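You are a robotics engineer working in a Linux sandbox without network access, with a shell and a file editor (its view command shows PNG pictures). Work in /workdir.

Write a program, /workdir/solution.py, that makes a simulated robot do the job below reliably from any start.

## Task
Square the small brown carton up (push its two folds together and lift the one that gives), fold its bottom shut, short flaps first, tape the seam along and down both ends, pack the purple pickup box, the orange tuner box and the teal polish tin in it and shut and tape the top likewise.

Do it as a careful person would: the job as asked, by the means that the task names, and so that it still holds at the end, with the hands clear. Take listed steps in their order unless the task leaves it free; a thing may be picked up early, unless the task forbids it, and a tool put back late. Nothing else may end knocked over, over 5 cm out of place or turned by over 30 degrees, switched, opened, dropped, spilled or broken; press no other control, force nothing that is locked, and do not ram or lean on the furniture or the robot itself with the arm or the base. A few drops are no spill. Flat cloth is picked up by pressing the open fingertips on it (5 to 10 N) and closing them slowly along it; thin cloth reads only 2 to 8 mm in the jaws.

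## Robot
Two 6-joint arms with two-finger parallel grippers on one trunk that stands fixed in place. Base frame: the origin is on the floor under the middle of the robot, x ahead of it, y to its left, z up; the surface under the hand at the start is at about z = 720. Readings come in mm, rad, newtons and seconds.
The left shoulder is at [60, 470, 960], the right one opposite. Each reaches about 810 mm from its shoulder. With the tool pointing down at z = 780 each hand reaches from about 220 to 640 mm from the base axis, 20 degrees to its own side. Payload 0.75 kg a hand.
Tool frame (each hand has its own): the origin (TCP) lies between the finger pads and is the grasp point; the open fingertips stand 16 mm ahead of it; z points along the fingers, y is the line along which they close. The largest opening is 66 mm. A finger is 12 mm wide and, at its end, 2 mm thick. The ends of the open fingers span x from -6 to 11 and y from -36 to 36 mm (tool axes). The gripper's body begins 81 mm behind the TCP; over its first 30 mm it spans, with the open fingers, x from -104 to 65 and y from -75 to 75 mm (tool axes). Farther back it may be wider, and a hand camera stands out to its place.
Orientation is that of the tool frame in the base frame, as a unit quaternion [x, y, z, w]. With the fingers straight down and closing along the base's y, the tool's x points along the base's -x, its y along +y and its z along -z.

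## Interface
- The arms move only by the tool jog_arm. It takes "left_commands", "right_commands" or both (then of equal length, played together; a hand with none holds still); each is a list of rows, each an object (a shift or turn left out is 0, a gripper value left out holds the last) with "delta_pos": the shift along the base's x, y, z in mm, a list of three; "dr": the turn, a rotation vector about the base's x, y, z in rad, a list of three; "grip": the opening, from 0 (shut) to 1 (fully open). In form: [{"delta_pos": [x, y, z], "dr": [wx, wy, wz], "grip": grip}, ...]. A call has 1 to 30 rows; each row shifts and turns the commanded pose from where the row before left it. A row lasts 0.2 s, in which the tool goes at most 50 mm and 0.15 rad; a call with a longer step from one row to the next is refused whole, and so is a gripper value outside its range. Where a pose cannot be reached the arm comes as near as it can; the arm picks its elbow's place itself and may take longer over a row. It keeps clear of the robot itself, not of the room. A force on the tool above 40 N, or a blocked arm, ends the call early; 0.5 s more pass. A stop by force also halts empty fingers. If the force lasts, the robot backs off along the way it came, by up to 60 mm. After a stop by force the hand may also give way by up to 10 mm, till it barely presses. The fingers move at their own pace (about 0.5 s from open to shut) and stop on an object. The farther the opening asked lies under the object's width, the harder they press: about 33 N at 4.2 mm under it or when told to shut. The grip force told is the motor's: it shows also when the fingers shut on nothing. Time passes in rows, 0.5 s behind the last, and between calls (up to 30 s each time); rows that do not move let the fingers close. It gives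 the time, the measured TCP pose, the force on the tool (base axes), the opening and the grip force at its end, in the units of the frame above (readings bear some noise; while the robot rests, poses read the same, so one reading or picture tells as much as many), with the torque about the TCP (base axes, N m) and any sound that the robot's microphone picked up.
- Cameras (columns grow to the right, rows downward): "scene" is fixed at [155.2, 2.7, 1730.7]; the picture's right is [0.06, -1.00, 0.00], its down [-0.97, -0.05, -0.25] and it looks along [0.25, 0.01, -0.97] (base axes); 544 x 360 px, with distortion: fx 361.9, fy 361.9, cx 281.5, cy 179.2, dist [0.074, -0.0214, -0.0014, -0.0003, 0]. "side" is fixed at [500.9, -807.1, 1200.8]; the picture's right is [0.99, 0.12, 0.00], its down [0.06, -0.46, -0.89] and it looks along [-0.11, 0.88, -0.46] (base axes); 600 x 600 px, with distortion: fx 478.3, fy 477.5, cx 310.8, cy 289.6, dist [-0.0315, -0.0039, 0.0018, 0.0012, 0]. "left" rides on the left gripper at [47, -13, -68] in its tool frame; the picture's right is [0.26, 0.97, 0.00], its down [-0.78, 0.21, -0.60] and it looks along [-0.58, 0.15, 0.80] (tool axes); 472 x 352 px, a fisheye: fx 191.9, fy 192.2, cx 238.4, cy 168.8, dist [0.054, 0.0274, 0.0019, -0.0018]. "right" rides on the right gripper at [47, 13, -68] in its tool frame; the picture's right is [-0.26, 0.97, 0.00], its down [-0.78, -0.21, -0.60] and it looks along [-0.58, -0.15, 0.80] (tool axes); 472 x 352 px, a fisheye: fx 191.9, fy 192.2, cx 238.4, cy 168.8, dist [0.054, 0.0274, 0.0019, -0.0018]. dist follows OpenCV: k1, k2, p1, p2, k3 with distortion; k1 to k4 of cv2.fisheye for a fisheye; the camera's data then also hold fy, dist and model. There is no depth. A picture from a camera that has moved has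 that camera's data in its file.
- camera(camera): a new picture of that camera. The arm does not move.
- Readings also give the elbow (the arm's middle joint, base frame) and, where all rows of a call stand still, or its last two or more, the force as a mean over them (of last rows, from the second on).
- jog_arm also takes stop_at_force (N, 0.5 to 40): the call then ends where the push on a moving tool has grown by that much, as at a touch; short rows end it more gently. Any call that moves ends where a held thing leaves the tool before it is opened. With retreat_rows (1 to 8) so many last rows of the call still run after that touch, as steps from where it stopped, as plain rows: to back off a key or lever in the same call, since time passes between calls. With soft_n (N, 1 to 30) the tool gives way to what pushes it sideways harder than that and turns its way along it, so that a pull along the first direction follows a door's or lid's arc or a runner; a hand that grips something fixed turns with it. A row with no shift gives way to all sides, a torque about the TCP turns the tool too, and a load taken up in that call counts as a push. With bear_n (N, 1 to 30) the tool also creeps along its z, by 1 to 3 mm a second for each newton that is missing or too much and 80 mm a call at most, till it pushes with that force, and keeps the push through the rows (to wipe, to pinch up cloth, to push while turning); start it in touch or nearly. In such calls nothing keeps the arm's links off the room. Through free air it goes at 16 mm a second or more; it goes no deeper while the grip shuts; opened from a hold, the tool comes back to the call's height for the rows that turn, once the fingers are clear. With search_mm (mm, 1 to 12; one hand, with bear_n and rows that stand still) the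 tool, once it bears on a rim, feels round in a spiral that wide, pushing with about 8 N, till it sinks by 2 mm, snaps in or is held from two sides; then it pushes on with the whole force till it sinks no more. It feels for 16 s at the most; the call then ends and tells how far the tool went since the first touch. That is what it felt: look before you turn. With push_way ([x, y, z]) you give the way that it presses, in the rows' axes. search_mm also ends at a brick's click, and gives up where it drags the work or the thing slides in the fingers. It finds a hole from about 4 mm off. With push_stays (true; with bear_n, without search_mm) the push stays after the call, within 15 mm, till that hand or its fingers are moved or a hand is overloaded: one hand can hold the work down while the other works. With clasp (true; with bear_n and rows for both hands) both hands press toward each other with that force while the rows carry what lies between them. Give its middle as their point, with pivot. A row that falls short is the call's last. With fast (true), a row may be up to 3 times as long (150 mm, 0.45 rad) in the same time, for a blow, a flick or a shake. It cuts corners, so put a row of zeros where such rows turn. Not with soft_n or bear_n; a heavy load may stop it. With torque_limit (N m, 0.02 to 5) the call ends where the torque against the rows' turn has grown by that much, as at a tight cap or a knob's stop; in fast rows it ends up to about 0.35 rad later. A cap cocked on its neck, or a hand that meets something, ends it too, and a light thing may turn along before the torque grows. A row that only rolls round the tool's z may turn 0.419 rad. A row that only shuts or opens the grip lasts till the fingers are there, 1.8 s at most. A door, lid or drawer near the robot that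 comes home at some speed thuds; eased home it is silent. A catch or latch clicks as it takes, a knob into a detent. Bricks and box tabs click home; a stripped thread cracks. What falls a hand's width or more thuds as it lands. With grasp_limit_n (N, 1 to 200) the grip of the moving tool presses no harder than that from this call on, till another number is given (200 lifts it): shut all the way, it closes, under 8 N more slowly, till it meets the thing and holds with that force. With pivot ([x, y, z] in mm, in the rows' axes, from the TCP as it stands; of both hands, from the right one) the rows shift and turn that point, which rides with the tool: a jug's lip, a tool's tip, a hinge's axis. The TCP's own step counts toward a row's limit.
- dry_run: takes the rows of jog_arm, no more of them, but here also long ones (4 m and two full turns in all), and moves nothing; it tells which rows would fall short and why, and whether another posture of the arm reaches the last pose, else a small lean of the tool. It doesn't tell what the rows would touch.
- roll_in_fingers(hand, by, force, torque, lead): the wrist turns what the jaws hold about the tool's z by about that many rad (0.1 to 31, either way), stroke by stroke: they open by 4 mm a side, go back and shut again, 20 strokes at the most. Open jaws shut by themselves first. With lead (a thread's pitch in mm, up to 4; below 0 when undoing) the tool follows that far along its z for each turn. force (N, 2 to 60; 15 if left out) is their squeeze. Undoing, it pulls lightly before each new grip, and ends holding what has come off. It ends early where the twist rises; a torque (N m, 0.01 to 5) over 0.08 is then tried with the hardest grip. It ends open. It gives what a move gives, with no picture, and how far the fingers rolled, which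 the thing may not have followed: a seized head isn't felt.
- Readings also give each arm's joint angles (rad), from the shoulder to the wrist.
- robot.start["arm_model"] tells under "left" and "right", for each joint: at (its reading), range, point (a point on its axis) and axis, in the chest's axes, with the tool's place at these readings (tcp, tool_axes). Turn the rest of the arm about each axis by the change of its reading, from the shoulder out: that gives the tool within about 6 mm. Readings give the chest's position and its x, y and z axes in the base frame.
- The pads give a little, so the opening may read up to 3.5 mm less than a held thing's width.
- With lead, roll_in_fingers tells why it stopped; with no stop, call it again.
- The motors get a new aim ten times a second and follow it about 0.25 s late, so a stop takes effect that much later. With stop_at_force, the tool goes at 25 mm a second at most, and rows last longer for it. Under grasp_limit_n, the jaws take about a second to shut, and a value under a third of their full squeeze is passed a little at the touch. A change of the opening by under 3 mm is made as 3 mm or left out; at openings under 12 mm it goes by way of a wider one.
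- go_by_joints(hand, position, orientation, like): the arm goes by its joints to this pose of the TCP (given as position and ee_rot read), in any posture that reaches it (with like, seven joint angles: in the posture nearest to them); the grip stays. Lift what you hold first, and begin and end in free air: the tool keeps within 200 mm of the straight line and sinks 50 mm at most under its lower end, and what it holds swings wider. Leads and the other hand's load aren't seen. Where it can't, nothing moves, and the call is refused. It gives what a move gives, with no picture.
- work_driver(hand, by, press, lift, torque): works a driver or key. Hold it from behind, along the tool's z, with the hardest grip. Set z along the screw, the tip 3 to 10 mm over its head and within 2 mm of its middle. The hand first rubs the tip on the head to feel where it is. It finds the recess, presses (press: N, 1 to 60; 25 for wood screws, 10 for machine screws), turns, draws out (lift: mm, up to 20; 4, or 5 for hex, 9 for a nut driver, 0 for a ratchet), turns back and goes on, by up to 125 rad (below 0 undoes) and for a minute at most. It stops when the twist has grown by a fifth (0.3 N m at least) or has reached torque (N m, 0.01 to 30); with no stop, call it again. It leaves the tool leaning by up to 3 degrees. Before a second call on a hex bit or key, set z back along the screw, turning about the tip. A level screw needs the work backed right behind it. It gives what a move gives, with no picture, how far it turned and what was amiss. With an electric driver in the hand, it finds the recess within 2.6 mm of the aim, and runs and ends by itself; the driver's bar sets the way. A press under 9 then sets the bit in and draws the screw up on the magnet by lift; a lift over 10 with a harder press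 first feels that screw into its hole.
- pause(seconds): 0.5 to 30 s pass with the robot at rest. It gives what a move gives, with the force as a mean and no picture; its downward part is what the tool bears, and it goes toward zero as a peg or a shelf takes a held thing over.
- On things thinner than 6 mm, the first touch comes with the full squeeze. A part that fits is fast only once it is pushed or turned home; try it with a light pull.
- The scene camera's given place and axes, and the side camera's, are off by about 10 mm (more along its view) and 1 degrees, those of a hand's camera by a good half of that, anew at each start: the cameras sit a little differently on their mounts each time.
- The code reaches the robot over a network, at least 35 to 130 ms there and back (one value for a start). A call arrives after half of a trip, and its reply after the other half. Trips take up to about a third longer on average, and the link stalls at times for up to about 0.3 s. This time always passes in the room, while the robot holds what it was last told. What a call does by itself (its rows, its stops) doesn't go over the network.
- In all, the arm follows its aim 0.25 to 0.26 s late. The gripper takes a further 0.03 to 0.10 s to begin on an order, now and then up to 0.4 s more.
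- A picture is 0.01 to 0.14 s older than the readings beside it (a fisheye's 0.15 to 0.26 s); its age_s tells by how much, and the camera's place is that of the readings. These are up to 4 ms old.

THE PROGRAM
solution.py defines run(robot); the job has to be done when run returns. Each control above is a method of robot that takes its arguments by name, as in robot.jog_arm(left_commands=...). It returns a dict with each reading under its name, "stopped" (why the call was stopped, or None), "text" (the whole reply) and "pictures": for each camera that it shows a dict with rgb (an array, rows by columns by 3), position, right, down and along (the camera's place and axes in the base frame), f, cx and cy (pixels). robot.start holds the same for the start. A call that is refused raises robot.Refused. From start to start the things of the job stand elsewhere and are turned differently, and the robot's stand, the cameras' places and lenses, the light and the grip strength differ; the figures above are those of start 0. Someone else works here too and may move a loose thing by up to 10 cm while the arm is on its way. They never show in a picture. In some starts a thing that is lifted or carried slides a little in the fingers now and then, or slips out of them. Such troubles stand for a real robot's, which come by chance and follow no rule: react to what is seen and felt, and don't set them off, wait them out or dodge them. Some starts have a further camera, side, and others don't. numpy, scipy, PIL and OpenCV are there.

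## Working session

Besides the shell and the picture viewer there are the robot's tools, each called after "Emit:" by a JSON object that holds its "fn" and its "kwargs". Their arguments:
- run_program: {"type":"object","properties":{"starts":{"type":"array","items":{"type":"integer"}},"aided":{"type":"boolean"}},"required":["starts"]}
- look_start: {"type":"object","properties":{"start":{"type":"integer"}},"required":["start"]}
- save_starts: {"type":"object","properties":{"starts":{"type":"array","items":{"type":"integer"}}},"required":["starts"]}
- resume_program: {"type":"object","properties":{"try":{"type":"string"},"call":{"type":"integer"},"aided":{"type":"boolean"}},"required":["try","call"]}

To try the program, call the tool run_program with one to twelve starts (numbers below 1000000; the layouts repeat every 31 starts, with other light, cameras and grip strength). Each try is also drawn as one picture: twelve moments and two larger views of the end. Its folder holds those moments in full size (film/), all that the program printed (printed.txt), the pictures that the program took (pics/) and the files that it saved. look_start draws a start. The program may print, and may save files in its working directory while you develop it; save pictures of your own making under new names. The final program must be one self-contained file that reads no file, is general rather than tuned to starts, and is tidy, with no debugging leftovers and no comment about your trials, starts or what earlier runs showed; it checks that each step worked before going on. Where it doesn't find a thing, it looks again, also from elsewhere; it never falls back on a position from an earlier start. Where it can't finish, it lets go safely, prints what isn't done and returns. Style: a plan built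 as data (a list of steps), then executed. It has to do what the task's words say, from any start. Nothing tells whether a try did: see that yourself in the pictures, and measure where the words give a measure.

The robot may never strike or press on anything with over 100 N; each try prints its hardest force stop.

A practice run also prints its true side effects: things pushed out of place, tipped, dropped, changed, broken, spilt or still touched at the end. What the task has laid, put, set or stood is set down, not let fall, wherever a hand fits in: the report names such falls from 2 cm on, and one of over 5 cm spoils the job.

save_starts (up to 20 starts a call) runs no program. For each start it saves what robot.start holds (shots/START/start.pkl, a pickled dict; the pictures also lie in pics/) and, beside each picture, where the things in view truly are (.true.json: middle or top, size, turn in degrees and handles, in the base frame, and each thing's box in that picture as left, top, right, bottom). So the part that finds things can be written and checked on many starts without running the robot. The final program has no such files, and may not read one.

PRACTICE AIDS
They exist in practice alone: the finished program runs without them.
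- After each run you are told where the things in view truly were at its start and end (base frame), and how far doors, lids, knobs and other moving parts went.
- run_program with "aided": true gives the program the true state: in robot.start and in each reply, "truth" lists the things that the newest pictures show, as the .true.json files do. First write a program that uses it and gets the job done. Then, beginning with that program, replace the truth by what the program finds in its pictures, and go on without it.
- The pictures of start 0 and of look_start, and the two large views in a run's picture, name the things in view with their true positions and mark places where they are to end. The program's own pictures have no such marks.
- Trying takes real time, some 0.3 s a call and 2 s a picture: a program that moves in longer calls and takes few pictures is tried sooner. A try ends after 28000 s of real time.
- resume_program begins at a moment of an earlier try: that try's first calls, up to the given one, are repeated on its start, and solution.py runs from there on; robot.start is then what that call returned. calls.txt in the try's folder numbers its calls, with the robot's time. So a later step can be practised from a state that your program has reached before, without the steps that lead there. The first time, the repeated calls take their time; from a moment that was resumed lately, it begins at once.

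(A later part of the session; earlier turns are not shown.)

```bash
cd /workdir; cat src/a_geometry.py src/b_arm.py
```

```text
import re
from copy import copy
from dataclasses import dataclass, replace
from functools import cached_property
from itertools import product

import cv2
import numpy as np
from scipy.spatial.transform import Rotation

# ---------------------------------------------------------------------------------------------------------------------
# Geometry. Lengths are in mm, forces in N, and angles in degrees except those of joints.
# ---------------------------------------------------------------------------------------------------------------------
X, Y, Z = np.eye(3)
TABLE = 720.0


def vec(*values):
    return np.array(values, float)


def norm(v):
    return np.linalg.norm(v, axis=-1)


def unit(v):
    return v / (norm(v)[..., None] + 1e-12)


def sind(angle):
    return np.sin(np.radians(angle))


def cosd(angle):
    return np.cos(np.radians(angle))


def wrap(angle, full=360.0):
    return (angle + full / 2) % full - full / 2


def heading(angle):
    return vec(cosd(angle), sind(angle), 0)


def azimuth(v):
    return np.degrees(np.arctan2(v[1], v[0]))


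def at_height(p, z):
    return vec(p[0], p[1], z)


def rotation(v):
    """The matrix of a rotation vector in degrees."""
    return cv2.Rodrigues(np.radians(np.asarray(v, float)))[0]


def turn(axis, angle):
    return rotation(unit(axis) * angle)


def turn_between(a, b):
    """The rotation vector, in degrees, that takes the axes a to the axes b."""
    return Rotation.from_matrix(b @ a.T).as_rotvec(degrees=True)


def aim(toward, tilt, roll=0):
    """Tool axes that point down, tilted toward an azimuth and then rolled about the fingers."""
    return turn(Z, toward) @ turn(Y, 180 - tilt) @ turn(Z, roll)


CORNERS = np.array(list(product((-1, 1), repeat=3)), float)
BOX_FACES = [[0, 1, 3, 2], [4, 5, 7, 6], [0, 1, 5, 4], [2, 3, 7, 6], [0, 2, 6, 4], [1, 3, 7, 5]]
BOX_EDGES = [(i, j) for i in range(8) for j in range(i) if i ^ j in (1, 2, 4)]


@dataclass
class Box:
    middle: np.ndarray
    axes: np.ndarray
    size: np.ndarray

    def corners(self):
        return self.middle + CORNERS * self.size / 2 @ self.axes.T

    def distance(self, points):
        """From the surface to the points; below zero inside."""
        d = np.abs((points - self.middle) @ self.axes) - self.size / 2
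        return norm(np.maximum(d, 0)) + np.minimum(d.max(axis=-1), 0)


# ---------------------------------------------------------------------------------------------------------------------
# The arms: kinematics, bulk and motion. Poses are true ones; the joints' zero errors are taken out on the way in and out.
# ---------------------------------------------------------------------------------------------------------------------
UPPER_ARM, FOREARM, WRIST, ELBOW_SET = 305.9, 300.0, 199.8, 0.1965
LOWEST, HIGHEST = vec(-3.0, -1.76, 0.09, -3.0, -1.78, -3.0), vec(3.0, 1.168, 3.05, 3.0, 2.145, 3.0)
STIFFNESS = vec(75, 265, 227, 40, 120, 11) * 1000
FRICTION = np.radians([0.2, 0.73, 0.5, 0.2, 0.2, 0.2])
JAWS = 66.0
TIP, TIP_LOW, TIP_HIGH = vec(2.5, 0, 16), vec(9, 0, 16), vec(-4, 0, 16)
PLATE = Box(vec(-60, 0, 777), np.eye(3), vec(480, 1300, 114))


class Trouble(Exception):
    """A step went wrong in a way that a fresh attempt may mend."""


@dataclass
class Pose:
    """A pose of the tool, with the opening in mm and the force that it is to exert at a point of the tool."""
    p: np.ndarray
    R: np.ndarray
    gap: float = None
    force: np.ndarray = (0, 0, 0)
    contact: np.ndarray = (0, 0, 0)

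    @classmethod
    def touching(cls, point, R, contact=TIP, gap=None, force=(0, 0, 0)):
        return cls(point - R @ contact, R, gap, force, contact)

    def __add__(self, shift):
        return replace(self, p=self.p + shift)

    def back(self, distance):
        return self + -self.R[:, 2] * distance

    def point(self, local=None):
        return self.p + self.R @ (self.contact if local is None else local)

    def toward(self, other, share):
        """The pose so far along the straight way of the other's point of contact."""
        a, b = self.point(other.contact), other.point()
        return Pose.touching(a + (b - a) * share, rotation(turn_between(self.R, other.R) * share) @ self.R, other.contact,
                             other.gap, np.multiply(self.force, 1 - share) + np.multiply(other.force, share))

    def turned(self, axis, angle, about):
        return replace(self, p=about + turn(axis, angle) @ (self.p - about), R=turn(axis, angle) @ self.R)


def in_step(paths, speed, spin):
    """Each hand's poses row by row, so that all reach their next pose together. The first pose is where it stands."""
    rows = {hand: path[:1] for hand, path in paths.items()}
    for i in range(1, max(map(len, paths.values()))):
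        legs = {hand: (rows[hand][-1], path[min(i, len(path) - 1)]) for hand, path in paths.items()}
        seconds = max(max(norm(b.p - a.p) / speed, norm(turn_between(a.R, b.R)) / spin,
                          norm(np.subtract(b.force, a.force)) * 2 / speed) for a, b in legs.values())
        count = max(1, int(np.ceil(seconds / 0.2 - 0.01)))
        for hand, (a, b) in legs.items():
            rows[hand] += [a.toward(b, share) for share in np.arange(1, count + 1) / count]
    return rows


def spin(axis, angles):
    """Matrices of turns, in radians, about the y axis (1) or the z axis (2)."""
    i, j = (axis + 1) % 3, (axis + 2) % 3
    m = np.zeros(np.shape(angles) + (3, 3))
    m[..., axis, axis], m[..., i, i], m[..., j, j] = 1, np.cos(angles), np.cos(angles)
    m[..., j, i], m[..., i, j] = np.sin(angles), -np.sin(angles)
    return m


def gripper_parts(gap, side):
    """Corner points, in the tool's axes, of the fingers, the rail, the two cameras and the motor."""
    def block(xs, ys, zs):
        return list(product(xs, ys, zs))

    fingers = [sum((block((2.5 - w, 2.5 + w), (s * gap / 2, s * (gap / 2 + t)), [z])
                    for z, w, t in ((16, 6.5, 2), (-17, 17, 12), (-50, 28, 22), (-81, 28, 30))), []) for s in (1, -1)]
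    mount = [(x, y, z) for x, z in ((-101, -96), (-63, -113), (-111, -117), (-73, -140), (-30, -140)) for y in (-22, 22)]
    return [np.array(part, float) for part in (
        *fingers, block((-35, 35), (-75, -25, 25, 75), (-81, -111)), mount,
        block((29, 65), (-13 * side - 18, -13 * side + 18), (-50, -86)), block((-32, 32), (-35, 35), (-125, -170)))]


class Hand:
    adrift = True  # dev
    def __init__(self, name):
        self.name, self.side = name, 1 if name == 'left' else -1
        self.shoulder = vec(60, 470 * self.side, 960)
        self.zero_error, self.mount_error, self.bias, self.sag = np.zeros(6), np.zeros(6), np.zeros(3), np.zeros(3)
        self.reading = self.at = self.joints = self.force = self.gap = None
        self.goal = self.sent = self.aim = self.lag = self.adrift = None
        self.holds = self.held = self.source = None

    def read(self, reply):
        def value(key):
            return np.array(reply[f'{self.name}_{key}'], float)

        self.reading = Pose(value('position'), Rotation.from_quat(value('ee_rot')).as_matrix())
        self.joints = value('joint angles')[[0, 1, 3, 4, 5, 6]] + self.zero_error
        self.force, self.gap = value('ft_force'), float(value('opening'))
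        true, told = self.pose(self.joints), self.pose(self.joints - self.zero_error)
        self.at = Pose(self.reading.p + true.p - told.p - self.bias, true.R @ told.R.T @ self.reading.R)

    def halt(self, sent=None):
        """Go on from where the hand stands, after a move that did not run to its end and left its command in doubt."""
        self.goal, self.sent, self.aim, self.lag, self.adrift = self.at, sent or self.reading, self.joints, np.zeros(6), True

    @property
    def miss(self):
        """How far the point of contact lies from where it was sent."""
        return self.at.point(self.goal.contact) - self.goal.point()

    @property
    def load(self):
        return self.held.boxes() if self.held else []

    def learn(self, error):
        """Take the readings to be off by so much more, as a touch or a look has shown."""
        self.bias, self.at, self.goal = self.bias + error, self.at + -error, self.goal + -error

    def links(self, q):
        """Elbow, wrist, TCP and the axes of forearm, wrist and tool at the joint angles."""
        base = spin(2, -self.side * q[..., 0])
        elbow = self.shoulder + (base @ spin(1, q[..., 1] + ELBOW_SET))[..., 2] * UPPER_ARM
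        forearm = base @ spin(1, q[..., 1] + q[..., 2])
        wrist, rolled = elbow + forearm[..., 2] * FOREARM, forearm @ spin(2, -self.side * q[..., 3])
        tool = rolled @ spin(1, q[..., 4]) @ spin(2, -self.side * q[..., 5])
        return elbow, wrist, wrist + tool[..., 2] * WRIST, forearm, rolled, tool

    def pose(self, q):
        links = self.links(q)
        return Pose(links[2], links[5])

    def span(self, pose):
        """How far the wrist is from the shoulder. Near its full stretch of 606 mm the arm grows slack."""
        return norm(pose.back(WRIST).p - self.shoulder)

    def solve(self, places, axes, flipped):
        """Joint angles for a run of poses, with the wrist bent one way or the other, and the reach left over in mm."""
        w = places - axes[..., 2] * WRIST - self.shoulder
        toward, span = np.arctan2(w[:, 1], w[:, 0]), norm(w)
        bend = np.arccos(np.clip((span ** 2 - UPPER_ARM ** 2 - FOREARM ** 2) / (2 * UPPER_ARM * FOREARM), -1, 0.995))
        lift = np.arctan2(norm(w[:, :2]), w[:, 2]) - np.arctan2(FOREARM * np.sin(bend), UPPER_ARM + FOREARM * np.cos(bend))
        m = (spin(2, toward) @ spin(1, lift + bend)).transpose(0, 2, 1) @ axes
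        s = -1 if flipped else 1
        q = np.column_stack([-self.side * toward, lift - ELBOW_SET, bend + ELBOW_SET,
                             -self.side * np.arctan2(s * m[:, 1, 2], s * m[:, 0, 2]),
                             s * np.arccos(np.clip(m[:, 2, 2], -1, 1)),
                             -self.side * np.arctan2(s * m[:, 2, 1], -s * m[:, 2, 0])])
        return np.unwrap(q, axis=0), 600 - span

    def joints_near(self, pose, near):
        options = [self.solve(pose.p[None], pose.R[None], flipped)[0][0] for flipped in (False, True)]
        return min((near + wrap(q - near, 2 * np.pi) for q in options), key=lambda q: np.abs(q - near).sum())

    def track(self, poses, flipped):
        """The joint angles along the poses, and the least room that they leave to a joint's end or a wild swing."""
        q, spare = self.solve(np.array([pose.p for pose in poses]), np.array([pose.R for pose in poses]), flipped)
        told = q - self.zero_error
        jump = np.abs(np.diff(q, axis=0, prepend=q[:1])).max()
        return q, min((told - LOWEST).min(), (HIGHEST - told).min(), spare.min() / 100, 0.7 - jump)

    def bulk(self, q, gap=JAWS):
        """Points on the gripper, its load and the forearm for each row of joint angles, and how thick each is."""
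        elbow, wrist, tcp, _, _, tool = self.links(q)
        local = np.concatenate(gripper_parts(gap, self.side) + [box.corners() for box in self.load])
        arm = [wrist + (elbow - wrist) * share for share in np.linspace(0, 1, 6)]
        points = np.concatenate([tcp[:, None] + local @ tool.transpose(0, 2, 1), np.stack(arm, 1)], 1)
        return points, np.r_[np.zeros(len(local)), np.full(6, 42)]

    def clearance(self, q, boxes, gap=JAWS):
        """How near the arm comes to any of the boxes, for each row of joint angles."""
        points, thick = self.bulk(q, gap)
        return np.min([(box.distance(points) - thick).min(1) for box in [PLATE, *boxes]], axis=0)

    def boxes(self, q=None):
        """The gripper, its load and the forearm as obstacles for the other arm."""
        elbow, wrist, tcp, forearm, _, tool = self.links(self.joints if q is None else q)
        parts = [Box((part.max(0) + part.min(0)) / 2, np.eye(3), np.ptp(part, axis=0))
                 for part in gripper_parts(20 if self.held else JAWS, self.side)]
        return [Box(tcp + tool @ box.middle, tool @ box.axes, box.size) for box in parts + self.load] + [
            Box((elbow + wrist) / 2, forearm, vec(80, 80, FOREARM + 80))]

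    def give(self, q, goal):
        """How far the soft joints yield to the goal's force and to the weight of the load."""
        elbow, wrist, _, forearm, rolled, tool = self.links(q)
        axes = [-self.side * Z, forearm[:, 1], forearm[:, 1], -self.side * forearm[:, 2], rolled[:, 1], -self.side * tool[:, 2]]
        pivots = np.array([self.shoulder, self.shoulder, elbow, wrist, wrist, wrist])
        moments = np.cross(goal.point() - pivots, goal.force)
        if self.held:
            moments += np.cross(goal.point(self.held.middle) - pivots, Z * self.held.weight)
        return (moments * axes).sum(1) / STIFFNESS

    def commands(self, goals):
        """What to ask for so that the arm passes through the goals with their forces, despite softness and friction."""
        q, asked = self.joints, []
        for goal in goals:
            q = self.joints_near(goal + (self.bias + self.sag), q)
            aim = q + self.give(q, goal)
            self.goal, self.aim, self.lag = goal, aim, np.clip(self.lag + 8 * (aim - self.aim), -FRICTION, FRICTION)
            told = aim + self.lag - self.zero_error
            asked.append(replace(self.pose(told + np.clip(told.clip(LOWEST, HIGHEST) - told, -0.06, 0.06)), gap=goal.gap))
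        return asked


class Rig:
    """Both arms. Moves take a dict from a hand to a pose or a list of poses."""

    def __init__(self, robot):
        self.robot, self.left, self.right = robot, Hand('left'), Hand('right')
        self.hands, self.reply, self.sounds = (self.left, self.right), robot.start, ''
        for hand in self.hands:
            hand.read(robot.start)
            hand.halt()

    def other(self, hand):
        return self.right if hand is self.left else self.left

    def call(self, name, **arguments):
        reply = getattr(self.robot, name)(**arguments)
        if 'left_position' in reply:
            self.reply = reply
            for hand in self.hands:
                hand.read(reply)
        self.sounds += ' '.join(re.findall(r'heard: (.*)', reply['text']))
        return reply

    def wait(self, seconds):
        self.call('pause', seconds=seconds)

    def send(self, commands, **options):
        """Play commanded poses, a row each. True if a touch that was asked for ended the move."""
        rows = in_step({hand: [hand.sent, *poses] for hand, poses in commands.items()}, 245, 42)
        for first in range(0, len(rows[next(iter(rows))]) - 1, 30):
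            parts = {hand: poses[first:first + 31] for hand, poses in rows.items()}
            reply = self.call('jog_arm', **options, **{f'{hand.name}_commands': [
                {'delta_pos': (b.p - a.p).tolist(), 'dr': np.radians(turn_between(a.R, b.R)).tolist(),
                 **({} if b.gap is None else {'grip': float(np.clip(b.gap / JAWS, 0, 1))})}
                for a, b in zip(part, part[1:])] for hand, part in parts.items()})
            short = re.search(r'out of reach[^\n]*?row (\d+)', reply['text'])
            touched = re.search(r'row (\d+).*as was asked', reply['stopped'] or '')
            brushed = re.search(r'row (\d+) \((\w+) hand.*left the tool', reply['stopped'] or '')
            if brushed and not getattr(self, brushed[2]).holds:
                for hand in parts:
                    hand.sent, hand.adrift = hand.reading, True
                return self.send({hand: poses[first + int(brushed[1]):] for hand, poses in rows.items()}, **options)
            for hand, part in parts.items():
                if touched:
                    a, b = part[int(touched[1]) - 1:][:2]
                    way = unit(b.p - a.p)
                    hand.halt(Pose(a.p + way * ((hand.reading.p - a.p) @ way), b.R))
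                elif f'{hand.name} hand out of reach' in reply['text']:
                    hand.halt()
                elif short:
                    hand.halt(part[int(short[1])])
                else:
                    hand.sent = part[-1]
            if touched:
                return True
            if reply['stopped']:
                for hand in self.hands:
                    hand.halt()
            if reply['stopped'] or short:
                raise Trouble(reply['stopped'] or 'a pose was out of reach')
        return False

    def move(self, goals, speed=150, spin=35, **options):
        paths = {hand: [hand.goal, *(poses if isinstance(poses, list) else [poses])] for hand, poses in goals.items()}
        return self.send({hand: hand.commands(rows[1:]) for hand, rows in in_step(paths, speed, spin).items()}, **options)

    def shift(self, shifts, **options):
        return self.move({hand: replace(hand.goal + by, gap=None, force=(0, 0, 0)) for hand, by in shifts.items()}, **options)

    def grip(self, gaps, **options):
        self.send({hand: [replace(hand.sent, gap=gap)] for hand, gap in gaps.items()}, **options)

    def let_go(self, hand, gap):
        hand.holds = hand.held = None
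        self.grip({hand: gap})

    def settle(self, goals, within=2.0, rounds=2, **options):
        """Move, then take up the sag that the readings show."""
        self.move(goals, **options)
        for _ in range(rounds):
            off = {hand: replace(hand.goal, gap=None) for hand in goals if norm(hand.miss) > within}
            if not off:
                break
            for hand in off:
                hand.sag = np.clip(hand.sag - hand.miss, -30, 30)
            self.move(off)

    def release(self, *hands):
        """Stop pushing, and stay where the hands are."""
        for hand in hands:
            hand.sag = np.zeros(3)
        self.move({hand: hand.at for hand in hands}, speed=60)

    def touch(self, hand, way, expected, beyond=12, force=3):
        """Feel along the way for something that should lie so far ahead. A stop well short of it is only friction."""
        start = hand.at.p
        for _ in range(3):
            self.shift({hand: way * 2.5}, speed=12)
            if not self.shift({hand: way * (expected + beyond - (hand.at.p - start) @ way)}, speed=12, stop_at_force=force):
                return False
            if (hand.at.p - start) @ way > expected - 8:
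                break
            force += 1.5
        return True

    def feel(self, hand, pose, way=-Z):
        """Move on till the hand touches as it would in the pose, and learn from that where it is."""
        if not self.touch(hand, way, (pose.p - hand.at.p) @ way):
            raise Trouble(f'the {hand.name} hand does not touch where it should')
        hand.learn(way * ((hand.at.p - pose.p) @ way))

    def routes(self, hand, goal, boxes):
        """Ways by the joints to the goal's joint angles, with the shoulder drawn back more or less, the best first."""
        boxes, found = [*boxes, *self.other(hand).boxes(), Box(vec(500, 0, TABLE - 50), np.eye(3), vec(2e3, 3e3, 100))], []
        for lifts in product((0, 0.14, 0.3, 0.5), repeat=2):
            stops = [q - vec(0, lift, 0, 0, 0, 0) for q, lift in zip((hand.joints, goal), lifts)]
            legs = [np.linspace(a, b, int(np.abs(b - a).max() / 0.09) + 2)
                    for a, b in zip([hand.joints, *stops], [*stops, goal])]
            room = hand.clearance(np.concatenate(legs), boxes)
            gone = np.cumsum(np.abs(np.diff(np.concatenate(legs), axis=0, prepend=[hand.joints])).max(1))
            wanted = np.minimum(np.minimum(room[0] - 4 + gone * 60, room[-1] - 4 + (gone[-1] - gone) * 60), 40)
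            flips = stops[0][4] * stops[1][4] < 0
            fault = max(0, (wanted - room).max(), flips * (70 - hand.clearance(legs[1], boxes).min()) / 2)
            found.append((fault + 4 * sum(lifts), fault, flips, legs))
        return [route[1:] for route in sorted(found, key=lambda route: route[0])]

    def by_joints(self, hand, joints):
        """Leave the way to the robot, after which the commanded pose is known exactly. False if it finds none."""
        told = joints - hand.zero_error
        pose = hand.pose(told)
        try:
            reply = self.call('go_by_joints', hand=hand.name, position=pose.p.tolist(),
                              orientation=Rotation.from_matrix(pose.R).as_quat().tolist(), like=np.insert(told, 2, 0).tolist())
        except self.robot.Refused:
            return False
        hand.halt(None if reply['stopped'] else pose)
        if reply['stopped']:
            raise Trouble(reply['stopped'])
        hand.adrift = False
        return True

    def swing(self, hand, goal, boxes, gap=None, speed=220):
        """Go through free air to the goal's joint angles."""
        hand.learn(-hand.bias)
        hand.sag, hand.goal = np.zeros(3), hand.at
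        for fault, flips, legs in self.routes(hand, goal, boxes)[:6]:
            if fault > 28:
                break
            out, across, back = [[replace(hand.pose(q), gap=gap) for q in leg[1:]] for leg in legs]
            if not flips:
                self.move({hand: out + across + back}, speed, 40)
                return
            self.move({hand: out}, speed, 40)
            if self.by_joints(hand, legs[1][-1]):
                self.move({hand: back}, speed, 40)
                return
        raise Trouble(f'the {hand.name} arm finds no free way')
```

```bash
cd /workdir; cat src/c_vision.py src/d_things.py
```

```text
# ---------------------------------------------------------------------------------------------------------------------
# Vision: cameras, and the fit of outline models to the edges in their pictures
# ---------------------------------------------------------------------------------------------------------------------
@dataclass
class Camera:
    place: np.ndarray
    axes: np.ndarray
    focal: np.ndarray
    centre: np.ndarray
    dist: np.ndarray
    fisheye: bool

    @classmethod
    def of(cls, picture):
        u, _, vt = np.linalg.svd(np.column_stack([picture['right'], picture['down'], picture['along']]))
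        return cls(vec(*picture['position']), u @ vt, vec(picture['f'], picture.get('fy', picture['f'])),
                   vec(picture['cx'], picture['cy']), vec(*picture.get('dist', [0] * 5)),
                   picture.get('model') == 'fisheye')

    def moved(self, by, about=None):
        """The camera shifted by the first three values and turned by the last three, about itself or a point."""
        about, turned = self.place if about is None else about, rotation(by[3:6])
        return replace(self, place=about + by[:3] + turned @ (self.place - about), axes=turned @ self.axes)

    def pixel(self, points):
        q, k = (points - self.place) @ self.axes, self.dist
        if self.fisheye:
            r = norm(q[..., :2]) + 1e-9
            t = np.arctan2(r, q[..., 2])
            d = q[..., :2] * (t * np.polyval([*k[3::-1], 1], np.minimum(t * t, 3)) / r)[..., None]
        else:
            d = q[..., :2] / np.maximum(q[..., 2:], 1e-3)
            x, y = d[..., 0], d[..., 1]
            r2 = np.minimum(x * x + y * y, 2)
            skew = np.stack([2 * k[2] * x * y + k[3] * (r2 + 2 * x * x), k[2] * (r2 + 2 * y * y) + 2 * k[3] * x * y], -1)
            d = d * np.polyval([k[4], k[1], k[0], 1], r2)[..., None] + skew
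        return d * self.focal + self.centre

    def ray(self, pixels):
        want = (np.asarray(pixels, float) - self.centre) / self.focal
        d = want.copy()
        for _ in range(25):
            r = norm(d)[..., None] + 1e-9
            q = np.concatenate([d * np.sin(r) / r, np.cos(r)] if self.fisheye else [d, np.ones_like(r)], -1)
            way = unit(q) @ self.axes.T
            d = d + 0.6 * (want - (self.pixel(self.place + way * 100) - self.centre) / self.focal)
        return way

    def on_level(self, pixels, z):
        way = self.ray(pixels)
        return self.place + way * ((z - self.place[2]) / way[..., 2])[..., None]


def sample(image, pixels):
    """The image's values at pixel positions of any shape; zero outside it."""
    flat = np.clip(pixels, -1e4, 1e4).astype(np.float32).reshape(-1, 2)
    padded = np.resize(flat, (-(-len(flat) // 1024), 1024, 2))
    values = cv2.remap(image, padded, None, cv2.INTER_LINEAR).reshape(-1, *image.shape[2:])
    return values[:len(flat)].reshape(pixels.shape[:-1] + image.shape[2:])


def above(value, level, softness):
    return np.clip((value - level) / softness + 0.5, 0, 1)


class View:
    """A picture with its camera, and which of its pixels are not taken up by the robot."""

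    def __init__(self, picture):
        self.given = self.camera = Camera.of(picture)
        self.rgb, self.hand, self.told = picture['rgb'], None, None
        red, green, blue = np.log(cv2.GaussianBlur(self.rgb.astype(np.float32), (0, 0), 0.7) + 6).transpose(2, 0, 1)
        self.tone, self.redness, self.yellowness = (red + green + blue) / 3, red - green, green - blue
        self.marks = np.dstack([self.tone, 2.0 * self.yellowness - 2.4 * self.redness, 0.5 * (red - blue)])
        self.usable = np.zeros(self.tone.shape, np.float32)
        self.usable[3:-3, 3:-3] = 1
        if self.camera.fisheye:
            rows, columns = np.indices(self.tone.shape)
            self.usable *= np.hypot(columns - self.camera.centre[0], rows - self.camera.centre[1]) < 226

    def leave_out(self, points, margin=3):
        """Ignore the pixels covered by the convex body with these corners."""
        pairs = (points[:, None] + points[None]).reshape(-1, 3) / 2
        ahead = pairs[unit(pairs - self.camera.place) @ self.camera.axes[:, 2] > 0.15]
        if len(ahead):
            hull = cv2.convexHull(np.round(self.camera.pixel(ahead)).astype(np.int32))
            cv2.fillPoly(self.usable, [hull], 0)
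            cv2.polylines(self.usable, [hull], True, 0, 2 * margin + 1)

    @cached_property
    def colours(self):
        """How much each pixel is of each named colour, from 0 to 1, judged against the table's own colour."""
        x, y = np.meshgrid(np.arange(220, 590, 8.0), np.arange(-600, 380, 8.0))
        pixels = self.camera.pixel(np.dstack([x, y, np.full_like(x, TABLE)]))
        planes = np.dstack([self.tone, self.redness, self.yellowness])
        seen = sample(planes, pixels)[sample(self.usable, pixels) > 0.99]
        seen = seen if len(seen) > 50 else planes[self.usable > 0]
        tone, redness, yellowness = np.median(seen, axis=0)
        r, y = (self.redness - redness) / (redness + yellowness), (self.yellowness - yellowness) / (redness + yellowness)
        hue = np.degrees(np.arctan2(self.yellowness, self.redness) - np.percentile(np.arctan2(seen[:, 2], seen[:, 1]), 36))
        maps = {'card': above(hue, 3.8, 4) * above(r + y, -0.45, 0.2) * above(-hue, -25, 5),
                'purple': above(-y, 0.65, 0.3) * above(r, -0.45, 0.2),
                'orange': above(r + y, 0.55, 0.4) * above(y, 0.2, 0.2),
                'red': above(r, 0.55, 0.3) * above(-y, -0.3, 0.3),
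                'white': above(-r - y, 0.35, 0.2) * above(self.tone - tone, 0.4, 0.2),
                'grey': above(-r - y, 0.25, 0.3)}
        maps['any'] = np.max(list(maps.values()), axis=0)
        weakest = np.log(self.rgb.min(2) + 6.0)
        maps['pale'] = above(weakest - cv2.GaussianBlur(weakest, (0, 0), 4), 0.08, 0.16)
        return {name: share.astype(np.float32) for name, share in maps.items()}

    def edge_strength(self, pixels, normals, offsets):
        """How much like an edge the picture is, from 0 to 1, at the offsets across each piece of outline."""
        along = normals[..., ::-1] * (1, -1)
        grid = pixels[:, None] + normals[:, None] * offsets[:, None]
        change = sum(sample(self.marks, grid + (along * a + normals * 0.8)[:, None])
                     - sample(self.marks, grid + (along * a - normals * 0.8)[:, None]) for a in (-3, -1, 1, 3)) / 4
        size = norm(change)
        crest = (size >= np.roll(size, 1, 1)) & (size >= np.roll(size, -1, 1))
        crest[:, 0] = crest[:, -1] = False
        return crest * size ** 2 / (size ** 2 + 0.07 ** 2) * (sample(self.usable, grid) > 0.99)


@dataclass
class Outline:
    """Straight edges that may show in a picture, and the parallelograms that may hide them."""
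    edges: np.ndarray
    faces: np.ndarray

    def __add__(self, other):
        return Outline(np.concatenate([self.edges, other.edges]), np.concatenate([self.faces, other.faces]))

    @classmethod
    def of_box(cls, box):
        corners = box.corners()
        return cls(corners[BOX_EDGES], corners[BOX_FACES])

    @classmethod
    def of_rounded(cls, box, eye):
        """A box with rounded edges, which shows only its silhouette; the other edges shrink to nothing."""
        outline, local = cls.of_box(box), (eye - box.middle) @ box.axes
        for k, (i, j) in enumerate(BOX_EDGES):
            facing = (local * CORNERS[i] > box.size / 2)[CORNERS[i] == CORNERS[j]]
            if facing.sum() != 1:
                outline.edges[k, 1] = outline.edges[k, 0]
        return outline

    @classmethod
    def of_drum(cls, middle, axes, radius, length, eye):
        """A cylinder along the third of the axes, as seen from the eye."""
        local = (eye - middle) @ axes
        graze = np.degrees(np.arccos(min(1, radius / (norm(local[:2]) + 1e-9))))
        angles = azimuth(local) + np.r_[np.arange(0, 360, 22.5), graze, -graze]
        ring = np.column_stack([cosd(angles), sind(angles)]) @ axes[:, :2].T * radius
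        low, high = middle + ring - axes[:, 2] * length / 2, middle + ring + axes[:, 2] * length / 2
        i, j = np.arange(16), np.arange(1, 17) % 16
        edges = [np.stack(pair, 1) for pair in ((low[i], low[j]), (high[i], high[j]), (low[16:], high[16:]))]
        caps = [rim[k:16:4] for rim in (low, high) for k in range(4)]
        return cls(np.concatenate(edges), np.concatenate([np.stack([low[i], low[j], high[j], high[i]], 1), caps]))

    def points(self, which, share):
        return self.edges[which, 0] + (self.edges[which, 1] - self.edges[which, 0]) * share[:, None]

    def hides(self, eye, points):
        origin, a, b = self.faces[:, 0], self.faces[:, 1] - self.faces[:, 0], self.faces[:, 3] - self.faces[:, 0]
        normal, way = np.cross(a, b), points - eye
        reach = ((origin - eye) * normal).sum(1) / (way @ normal.T + 1e-9)
        hit = eye + way[:, None] * reach[..., None] - origin
        area = (normal ** 2).sum(1)
        u, v = (hit * np.cross(b, normal)).sum(2) / area, (hit * np.cross(normal, a)).sum(2) / area
        ahead = (reach > 0) & ((1 - reach) * norm(way)[:, None] > 4)
        return (ahead & (u > 0) & (u < 1) & (v > 0) & (v < 1)).any(1)

    def pieces(self, view, camera, step=7, everywhere=False):
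        """The pieces of the edges that show: their edge, their place along it, their pixel and their normal."""
        ends = camera.pixel(self.edges)
        counts = np.clip(np.round(norm(ends[:, 1] - ends[:, 0]) / step), 1, 40).astype(int)
        which = np.repeat(np.arange(len(counts)), counts)
        share = np.concatenate([(np.arange(n) + 0.5) / n for n in counts])
        points = self.points(which, share)
        pixels = camera.pixel(points)
        along = camera.pixel(self.points(which, share + 0.01)) - pixels
        shown = ((sample(view.usable, pixels) > 0.99) | everywhere) & ~self.hides(camera.place, points)
        shown &= norm(along) * 100 / counts[which] > 1.5
        return which[shown], share[shown], pixels[shown], unit(along[shown, ::-1] * (1, -1))


@dataclass
class Fit:
    values: np.ndarray
    match: float
    count: int
    doubt: np.ndarray
    score: float


def fit(model, guess, spread, blurs=(4, 3, 2, 1.5, 1, 0.8, 0.7), start=None):
    """Move the model's values, known to within the spread, till its outlines lie on edges.

    The model gives a list of (view, camera, outline) for any values. The blurs, in pixels, narrow round by round."""
    guess, spread = np.array(guess, float), np.array(spread, float)
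    values, free = np.array(guess if start is None else start, float), np.flatnonzero(spread)
    for blur in blurs:
        nudged = [model(values + np.eye(len(values))[i] * spread[i] * 0.01) for i in free]
        offsets = np.linspace(-1, 1, 4 * int(2.5 * blur + 1) + 1) * int(2.5 * blur + 1)
        normal, pull, found = np.eye(len(free)), (guess - values)[free] / spread[free], [np.zeros(0)]
        for k, (view, camera, outline) in enumerate(model(values)):
            which, share, pixels, normals = outline.pieces(view, camera)
            if not len(which):
                continue
            likely = view.edge_strength(pixels, normals, offsets) * np.exp(-0.5 * (offsets / blur) ** 2)
            total = likely.sum(1)
            miss = likely @ offsets / (total + 1e-9)
            slope = np.array([((m[k][1].pixel(m[k][2].points(which, share)) - pixels) * normals).sum(1) * 100
                              for m in nudged]).T
            weight = total / (total + 0.25) / (blur ** 2 + 0.5)
            normal, pull = normal + slope.T @ (slope * weight[:, None]), pull + slope.T @ (weight * miss)
            found.append(np.minimum(total, 1))
        values[free] += np.linalg.solve(normal, pull) * spread[free]
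    found, doubt = np.concatenate(found), np.zeros(len(values))
    doubt[free] = np.sqrt(np.diag(np.linalg.inv(normal))) * spread[free]
    score = np.log((found + 0.15) / 0.4).sum() - 0.5 * (((values - guess)[free] / spread[free]) ** 2).sum()
    return Fit(values, found.sum() / max(len(found), 1), len(found), doubt, score)


def slab(a, b, length, width):
    """The distance from a rectangle in a thing's top, below zero inside it."""
    return lambda u, v: np.maximum(np.abs(u - a) - length / 2, np.abs(v - b) - width / 2)


def disc(a, b, radius):
    return lambda u, v: np.hypot(u - a, v - b) - radius


def locate(view, paint, z, around, radius, yaws, cell=3.0):
    """For each yaw: how well and where, at the height z, the patches of colour stand out from what is round them."""
    reach = np.arange(-70, 71) * cell
    u, v = np.meshgrid(reach, reach)
    half = int(max(np.hypot(u, v)[shape(u, v) < 15].max() for _, shape in paint) / cell) + 1
    u, v = np.meshgrid(*[np.arange(-half, half + 1) * cell] * 2)
    x, y = np.meshgrid(*[np.arange(-int(radius / cell) - half, int(radius / cell) + half + 1) * cell] * 2)
    pixels = view.camera.pixel(at_height(around, z) + x[..., None] * X + y[..., None] * Y)
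    maps = {name: (sample(view.colours[name], pixels) - 0.15) * sample(view.usable, pixels) for name, _ in paint}
    peaks = []
    for yaw in yaws:
        score = 0
        for name, shape in paint:
            d = shape(u * cosd(yaw) + v * sind(yaw), v * cosd(yaw) - u * sind(yaw))
            inside, ring = d < 0, (d > 2) & (d < 15)
            kernel = (inside / inside.sum() - ring / ring.sum()) / len(paint)
            score = score + cv2.matchTemplate(maps[name], kernel.astype(np.float32), cv2.TM_CCORR)
        row, column = np.unravel_index(score.argmax(), score.shape)
        peaks.append((score[row, column], yaw, at_height(around, z) + vec(x[0, column + half], y[row + half, 0], 0)))
    return peaks


# ---------------------------------------------------------------------------------------------------------------------
# The things of the job
# ---------------------------------------------------------------------------------------------------------------------
LONG, SHORT, FLAP, CARD, TAPE = 210.0, 140.0, 70.0, 3.5, 48.0
LONG_HINGE, SHORT_HINGE = 50.5, 47.0
TOP, BOTTOM = 0, 1
FRONT, RIGHT, BACK, LEFT = range(4)


@dataclass
class Thing:
    middle: np.ndarray
    axes: np.ndarray
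    spread, weight = (10, 10, 3), 1.0

    @property
    def yaw(self):
        return azimuth(self.axes[:, 0])

    def moved(self, by):
        """Shifted by the first two values and turned about the upright by the third."""
        return replace(self, middle=self.middle + at_height(by, 0), axes=turn(Z, by[2]) @ self.axes)

    def placed(self, place, yaw):
        return self.moved([*(place - self.middle)[:2], yaw - self.yaw])

    def laid(self, level=TABLE):
        """The thing as it would lie flat beneath its place."""
        return replace(self, middle=at_height(self.middle, level + self.size[2] / 2), axes=turn(Z, self.yaw))

    def rivals(self, views):
        """Poses from which to fit the thing, where edges near its own may mislead."""
        return [self]

    def point(self, *local):
        return self.middle + self.axes @ vec(*local)

    def within(self, pose):
        """The thing in the axes of a tool at the pose."""
        return replace(self, middle=pose.R.T @ (self.middle - pose.p), axes=pose.R.T @ self.axes)

    def carried(self, pose):
        return replace(self, middle=pose.point(self.middle), axes=pose.R @ self.axes)

    def holding(self, grip, moved):
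        """The hand's pose that brings the thing, held at the grip, to where the moved one is."""
        turned = moved.axes @ self.axes.T
        return Pose(moved.middle + turned @ (grip.p - self.middle), turned @ grip.R)


@dataclass
class Block(Thing):
    """A box of goods, whose top has a pale strip and a round logo, or the board that the goods lie on."""
    size: np.ndarray
    colour: str

    def boxes(self):
        return [Box(self.middle, self.axes, self.size)]

    def paint(self):
        length, width, _ = self.size
        if self.colour == 'any':
            return [('any', slab(0, 0, length, width))]
        strip, logo = slab(0, width * 3 / 8, length, width / 4), disc(-length / 3, -width / 10, width / 4)
        return [(self.colour, lambda u, v: np.maximum(slab(0, 0, length, width)(u, v), -np.minimum(strip(u, v), logo(u, v)))),
                ('pale', lambda u, v: np.minimum(strip(u, v), logo(u, v)))]

    def outline(self, eye):
        outline = Outline.of_box(self.boxes()[0])
        if self.colour != 'any':
            strip = [self.point(*self.size * (end, 0.25, 0.5)) for end in (-0.5, 0.5)]
            outline.edges = np.concatenate([outline.edges, [strip]])
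        return outline


@dataclass
class Tin(Block):
    def rivals(self, views):
        return [self.moved([x, y, 0]) for x, y in product((0, -12, 12), repeat=2)]

    def paint(self):
        return [('grey', disc(0, 0, self.size[0] / 2))]

    def outline(self, eye):
        outline = Outline.of_drum(self.middle, self.axes, self.size[0] / 2, self.size[2], eye)
        lid = [self.point(21 * cosd(angle), 21 * sind(angle), self.size[2] / 2) for angle in range(0, 361, 24)]
        outline.edges = np.concatenate([outline.edges, list(zip(lid, lid[1:]))])
        return outline


@dataclass
class Gun(Thing):
    """The tape gun. Its first axis runs from the handle to the roller, its third along the roller."""
    size, weight = vec(307, 125, 58), 4.5
    ROLL, HANDLE, ROLLER, GRIP = vec(38.4, 8.4, 0), vec(-84, -18, 0), vec(142.5, -51, 0), vec(-46, -18, -8)
    FACE, BREADTH = (-22, -18, 13), 21.2

    def moved(self, by):
        """Six values shift it and turn it about the grip, in its own axes."""
        if len(by) == 3:
            return super().moved(by)
        axes = self.axes @ rotation(by[3:])
        return Gun(self.point(*self.GRIP + by[:3]) - axes @ self.GRIP, axes)

    def swivelled(self, angle):
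        turned = self.moved([0, 0, angle])
        return turned.moved([*(self.point(*self.ROLL) - turned.point(*self.ROLL))[:2], 0])

    def red_handle(self, views):
        """How many of a dozen points on the handle show red in the views, less those that show another colour."""
        points = np.array([self.point(*self.HANDLE + (along, 0, 10)) for along in range(-55, 56, 10)])
        pixels = [view.camera.pixel(points) for view in views]
        return sum((sample(view.colours['red'], at) * 2 - 1) @ sample(view.usable, at) for view, at in zip(views, pixels))

    def rivals(self, views):
        best = max(sorted(range(-180, 180, 2), key=abs), key=lambda angle: self.swivelled(angle).red_handle(views))
        return [self.swivelled(best + angle) for angle in (0, 4, -4)]

    def boxes(self):
        return [Box(self.point(*middle), self.axes, vec(*size)) for middle, size in (
            (self.HANDLE, (140, 24, 36)), (self.ROLL, (110, 110, 58)), ((125, -40, 0), (60, 46, 58)))]

    def bodies(self):
        """The corners of the convex parts that are strongly coloured: handle, roll, and the roller with the tape to it."""
        rims = np.array([heading(angle) + Z * side for angle, side in product(range(0, 360, 20), (-1, 1))])
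        parts = (self.HANDLE + CORNERS * (63, 9, 15), self.ROLL + rims * (53, 53, 22.5),
                 np.concatenate([self.ROLLER + rims * (11, 11, 22.5), self.ROLL + rims[:2] * (0, 0, 22.5)]))
        return [self.middle + part @ self.axes.T for part in parts]

    def paint(self):
        return [('red', disc(*self.ROLL[:2], 36)), ('red', slab(*self.HANDLE[:2], 130, 26))]

    def outline(self, eye):
        hub = Outline.of_drum(self.point(*self.ROLL + 23.5 * Z), self.axes, 36.6, 0, eye)
        return (Outline.of_drum(self.point(*self.ROLL), self.axes, 54, 47, eye) + Outline(hub.edges[:16], hub.faces[:0])
                + Outline.of_drum(self.point(*self.ROLLER), self.axes, 12, 49, eye)
                + Outline.of_rounded(Box(self.point(*self.HANDLE), self.axes, vec(127, 19, 30)), eye))


@dataclass
class Carton(Thing):
    """Its axes run along the front wall, from front to back and to the bottom end. Shear is the angle at its folds.

    Bends holds how far the flaps are folded in: by end (top, bottom) and by wall (front, right, back, left)."""
    shear: float
    bends: np.ndarray
    tape: bool = False

    @property
    def slant(self):
        return self.axes @ vec(cosd(self.shear), sind(self.shear), 0)

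    @property
    def upper_end(self):
        return BOTTOM if self.axes[2, 2] > 0 else TOP

    @property
    def lying(self):
        return self.axes[2, 1] > 0.7

    @property
    def flat(self):
        return self.shear < 10

    @property
    def spread(self):
        return Thing.spread + (() if self.flat else (6,) if self.lying else (5, 8, 8, 8, 8))

    def moved(self, by):
        """Five further values change the shear and the bends of the upper flaps. A lying front wall stays put."""
        carton = super().moved(by)
        if len(by) > 3:
            fold, carton.shear, carton.bends = carton.at(-1, -1), self.shear + by[3], self.bends.copy()
            carton.bends[self.upper_end, :len(by) - 4] += by[4:]
            if self.lying:
                carton.middle = carton.middle + fold - carton.at(-1, -1)
        return carton

    def at(self, along, across, height=0):
        """A point by its shares of the half length and half width, and by mm toward the bottom end."""
        return self.middle + self.axes[:, 0] * along * LONG / 2 + self.slant * across * SHORT / 2 + self.axes[:, 2] * height

    def faces(self):
        """The four walls, then the flaps of the top and the bottom; the first side of a flap is its hinge."""
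        corners, down = [self.at(*c) for c in ((-1, -1), (1, -1), (1, 1), (-1, 1))], self.axes[:, 2]
        walls, flaps = [], {-1: [], 1: []}
        for k in range(4):
            along = unit(corners[(k + 1) % 4] - corners[k])
            out = np.cross(along, down)
            a, b = corners[k] + (out - along) * CARD / 2, corners[(k + 1) % 4] + (out + along) * CARD / 2
            half = down * (SHORT_HINGE if k % 2 else LONG_HINGE)
            walls.append([a - half, b - half, b + half, a + half])
            for end, bend in zip((-1, 1), self.bends[:, k]):
                leaf = FLAP * (down * end * cosd(bend) - out * sind(bend))
                c, d = a + along * 4 + half * end, b - along * 4 + half * end
                flaps[end].append([c, d, d + leaf, c + leaf])
        return np.array(walls + flaps[-1] + flaps[1])

    def hinge(self, wall, end=None):
        """The middle of a flap's hinge, at the upper end unless another is named, and the way out through its wall."""
        faces = self.faces()
        a, b, _, c = faces[wall]
        return faces[4 + 4 * (self.upper_end if end is None else end) + wall, :2].mean(0), unit(np.cross(b - a, c - a))

    def sheared(self, shear):
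        return self.moved([0, 0, 0, shear - self.shear])

    def bent(self, *bends):
        return replace(self.moved([0, 0, 0, 0, *(bends - self.bends[self.upper_end])]), tape=False)

    def sealed(self):
        return replace(self.bent(90, 90, 90, 90), tape=True)

    def rivals(self, views):
        """Folded long flaps may be taped down or may have sprung up, which looks much alike from above."""
        folded = not self.lying and self.bends[self.upper_end, [FRONT, BACK]].max() > 42
        return [self, self.sealed(), self.bent(52, 87, 52, 87)] if folded else [self]

    def hull(self):
        corners = (self.faces().reshape(-1, 3) - self.middle) @ self.axes
        return Box(self.point(*(corners.max(0) + corners.min(0)) / 2), self.axes, np.ptp(corners, axis=0) + CARD)

    def boxes(self):
        return [Box(f.mean(0), np.column_stack([unit(f[1] - f[0]), unit(f[3] - f[0]), unit(np.cross(f[1] - f[0], f[3] - f[0]))]),
                    vec(norm(f[1] - f[0]), norm(f[3] - f[0]), 2 * CARD)) for f in self.faces()]

    def paint(self):
        return [('card', slab(0, 0, LONG + SHORT, 2 * (LONG_HINGE + FLAP)))]

    def outline(self, eye):
        faces = self.faces()
        edges = np.stack([faces, np.roll(faces, -1, 1)], 2)
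        creased, loose = self.bends.ravel() > 15, np.repeat(self.bends[:, [FRONT, BACK]].min(1) < 82, 4)
        tape = [[self.at(end, side * TAPE / SHORT) + Z * (LONG_HINGE + CARD / 2) for end in (-1, 1)] for side in (-1, 1)]
        return Outline(np.concatenate([edges[:4, 1], edges[4:, 1:][loose].reshape(-1, 2, 3), edges[4:, 0][creased],
                                       np.array(tape)[:2 * self.tape]]), faces)


def flat_carton():
    return Carton(vec(0, 0, TABLE + 6), np.column_stack([X, Z, -Y]), 2.0, np.zeros((2, 4)))


def standing_carton(x, y, yaw, upper_end):
    up = 1 if upper_end == BOTTOM else -1
    bends = np.zeros((2, 4)) if upper_end == BOTTOM else np.array([[0.0] * 4, [90.0] * 4])
    return Carton(vec(x, y, TABLE + LONG_HINGE + (FLAP if upper_end == BOTTOM else CARD / 2)),
                  np.column_stack([heading(yaw), heading(yaw + 90) * up, Z * up]), 90.0, bends)


def order_board():
    return Block(vec(0, 0, TABLE + 4.5), np.eye(3), vec(150, 290, 9), 'any')


def goods():
    def on_board(kind, size, colour):
        return kind(vec(0, 0, TABLE + 9 + size[2] / 2), np.eye(3), vec(*size), colour)

    return {'purple box': on_board(Block, (100, 55, 40), 'purple'), 'orange box': on_board(Block, (95, 50, 45), 'orange'),
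            'tin': on_board(Tin, (52, 52, 50), 'grey')}


def outline_of(things, eye):
    outlines = [thing.outline(eye) for thing in things]
    return sum(outlines[1:], outlines[0])
```

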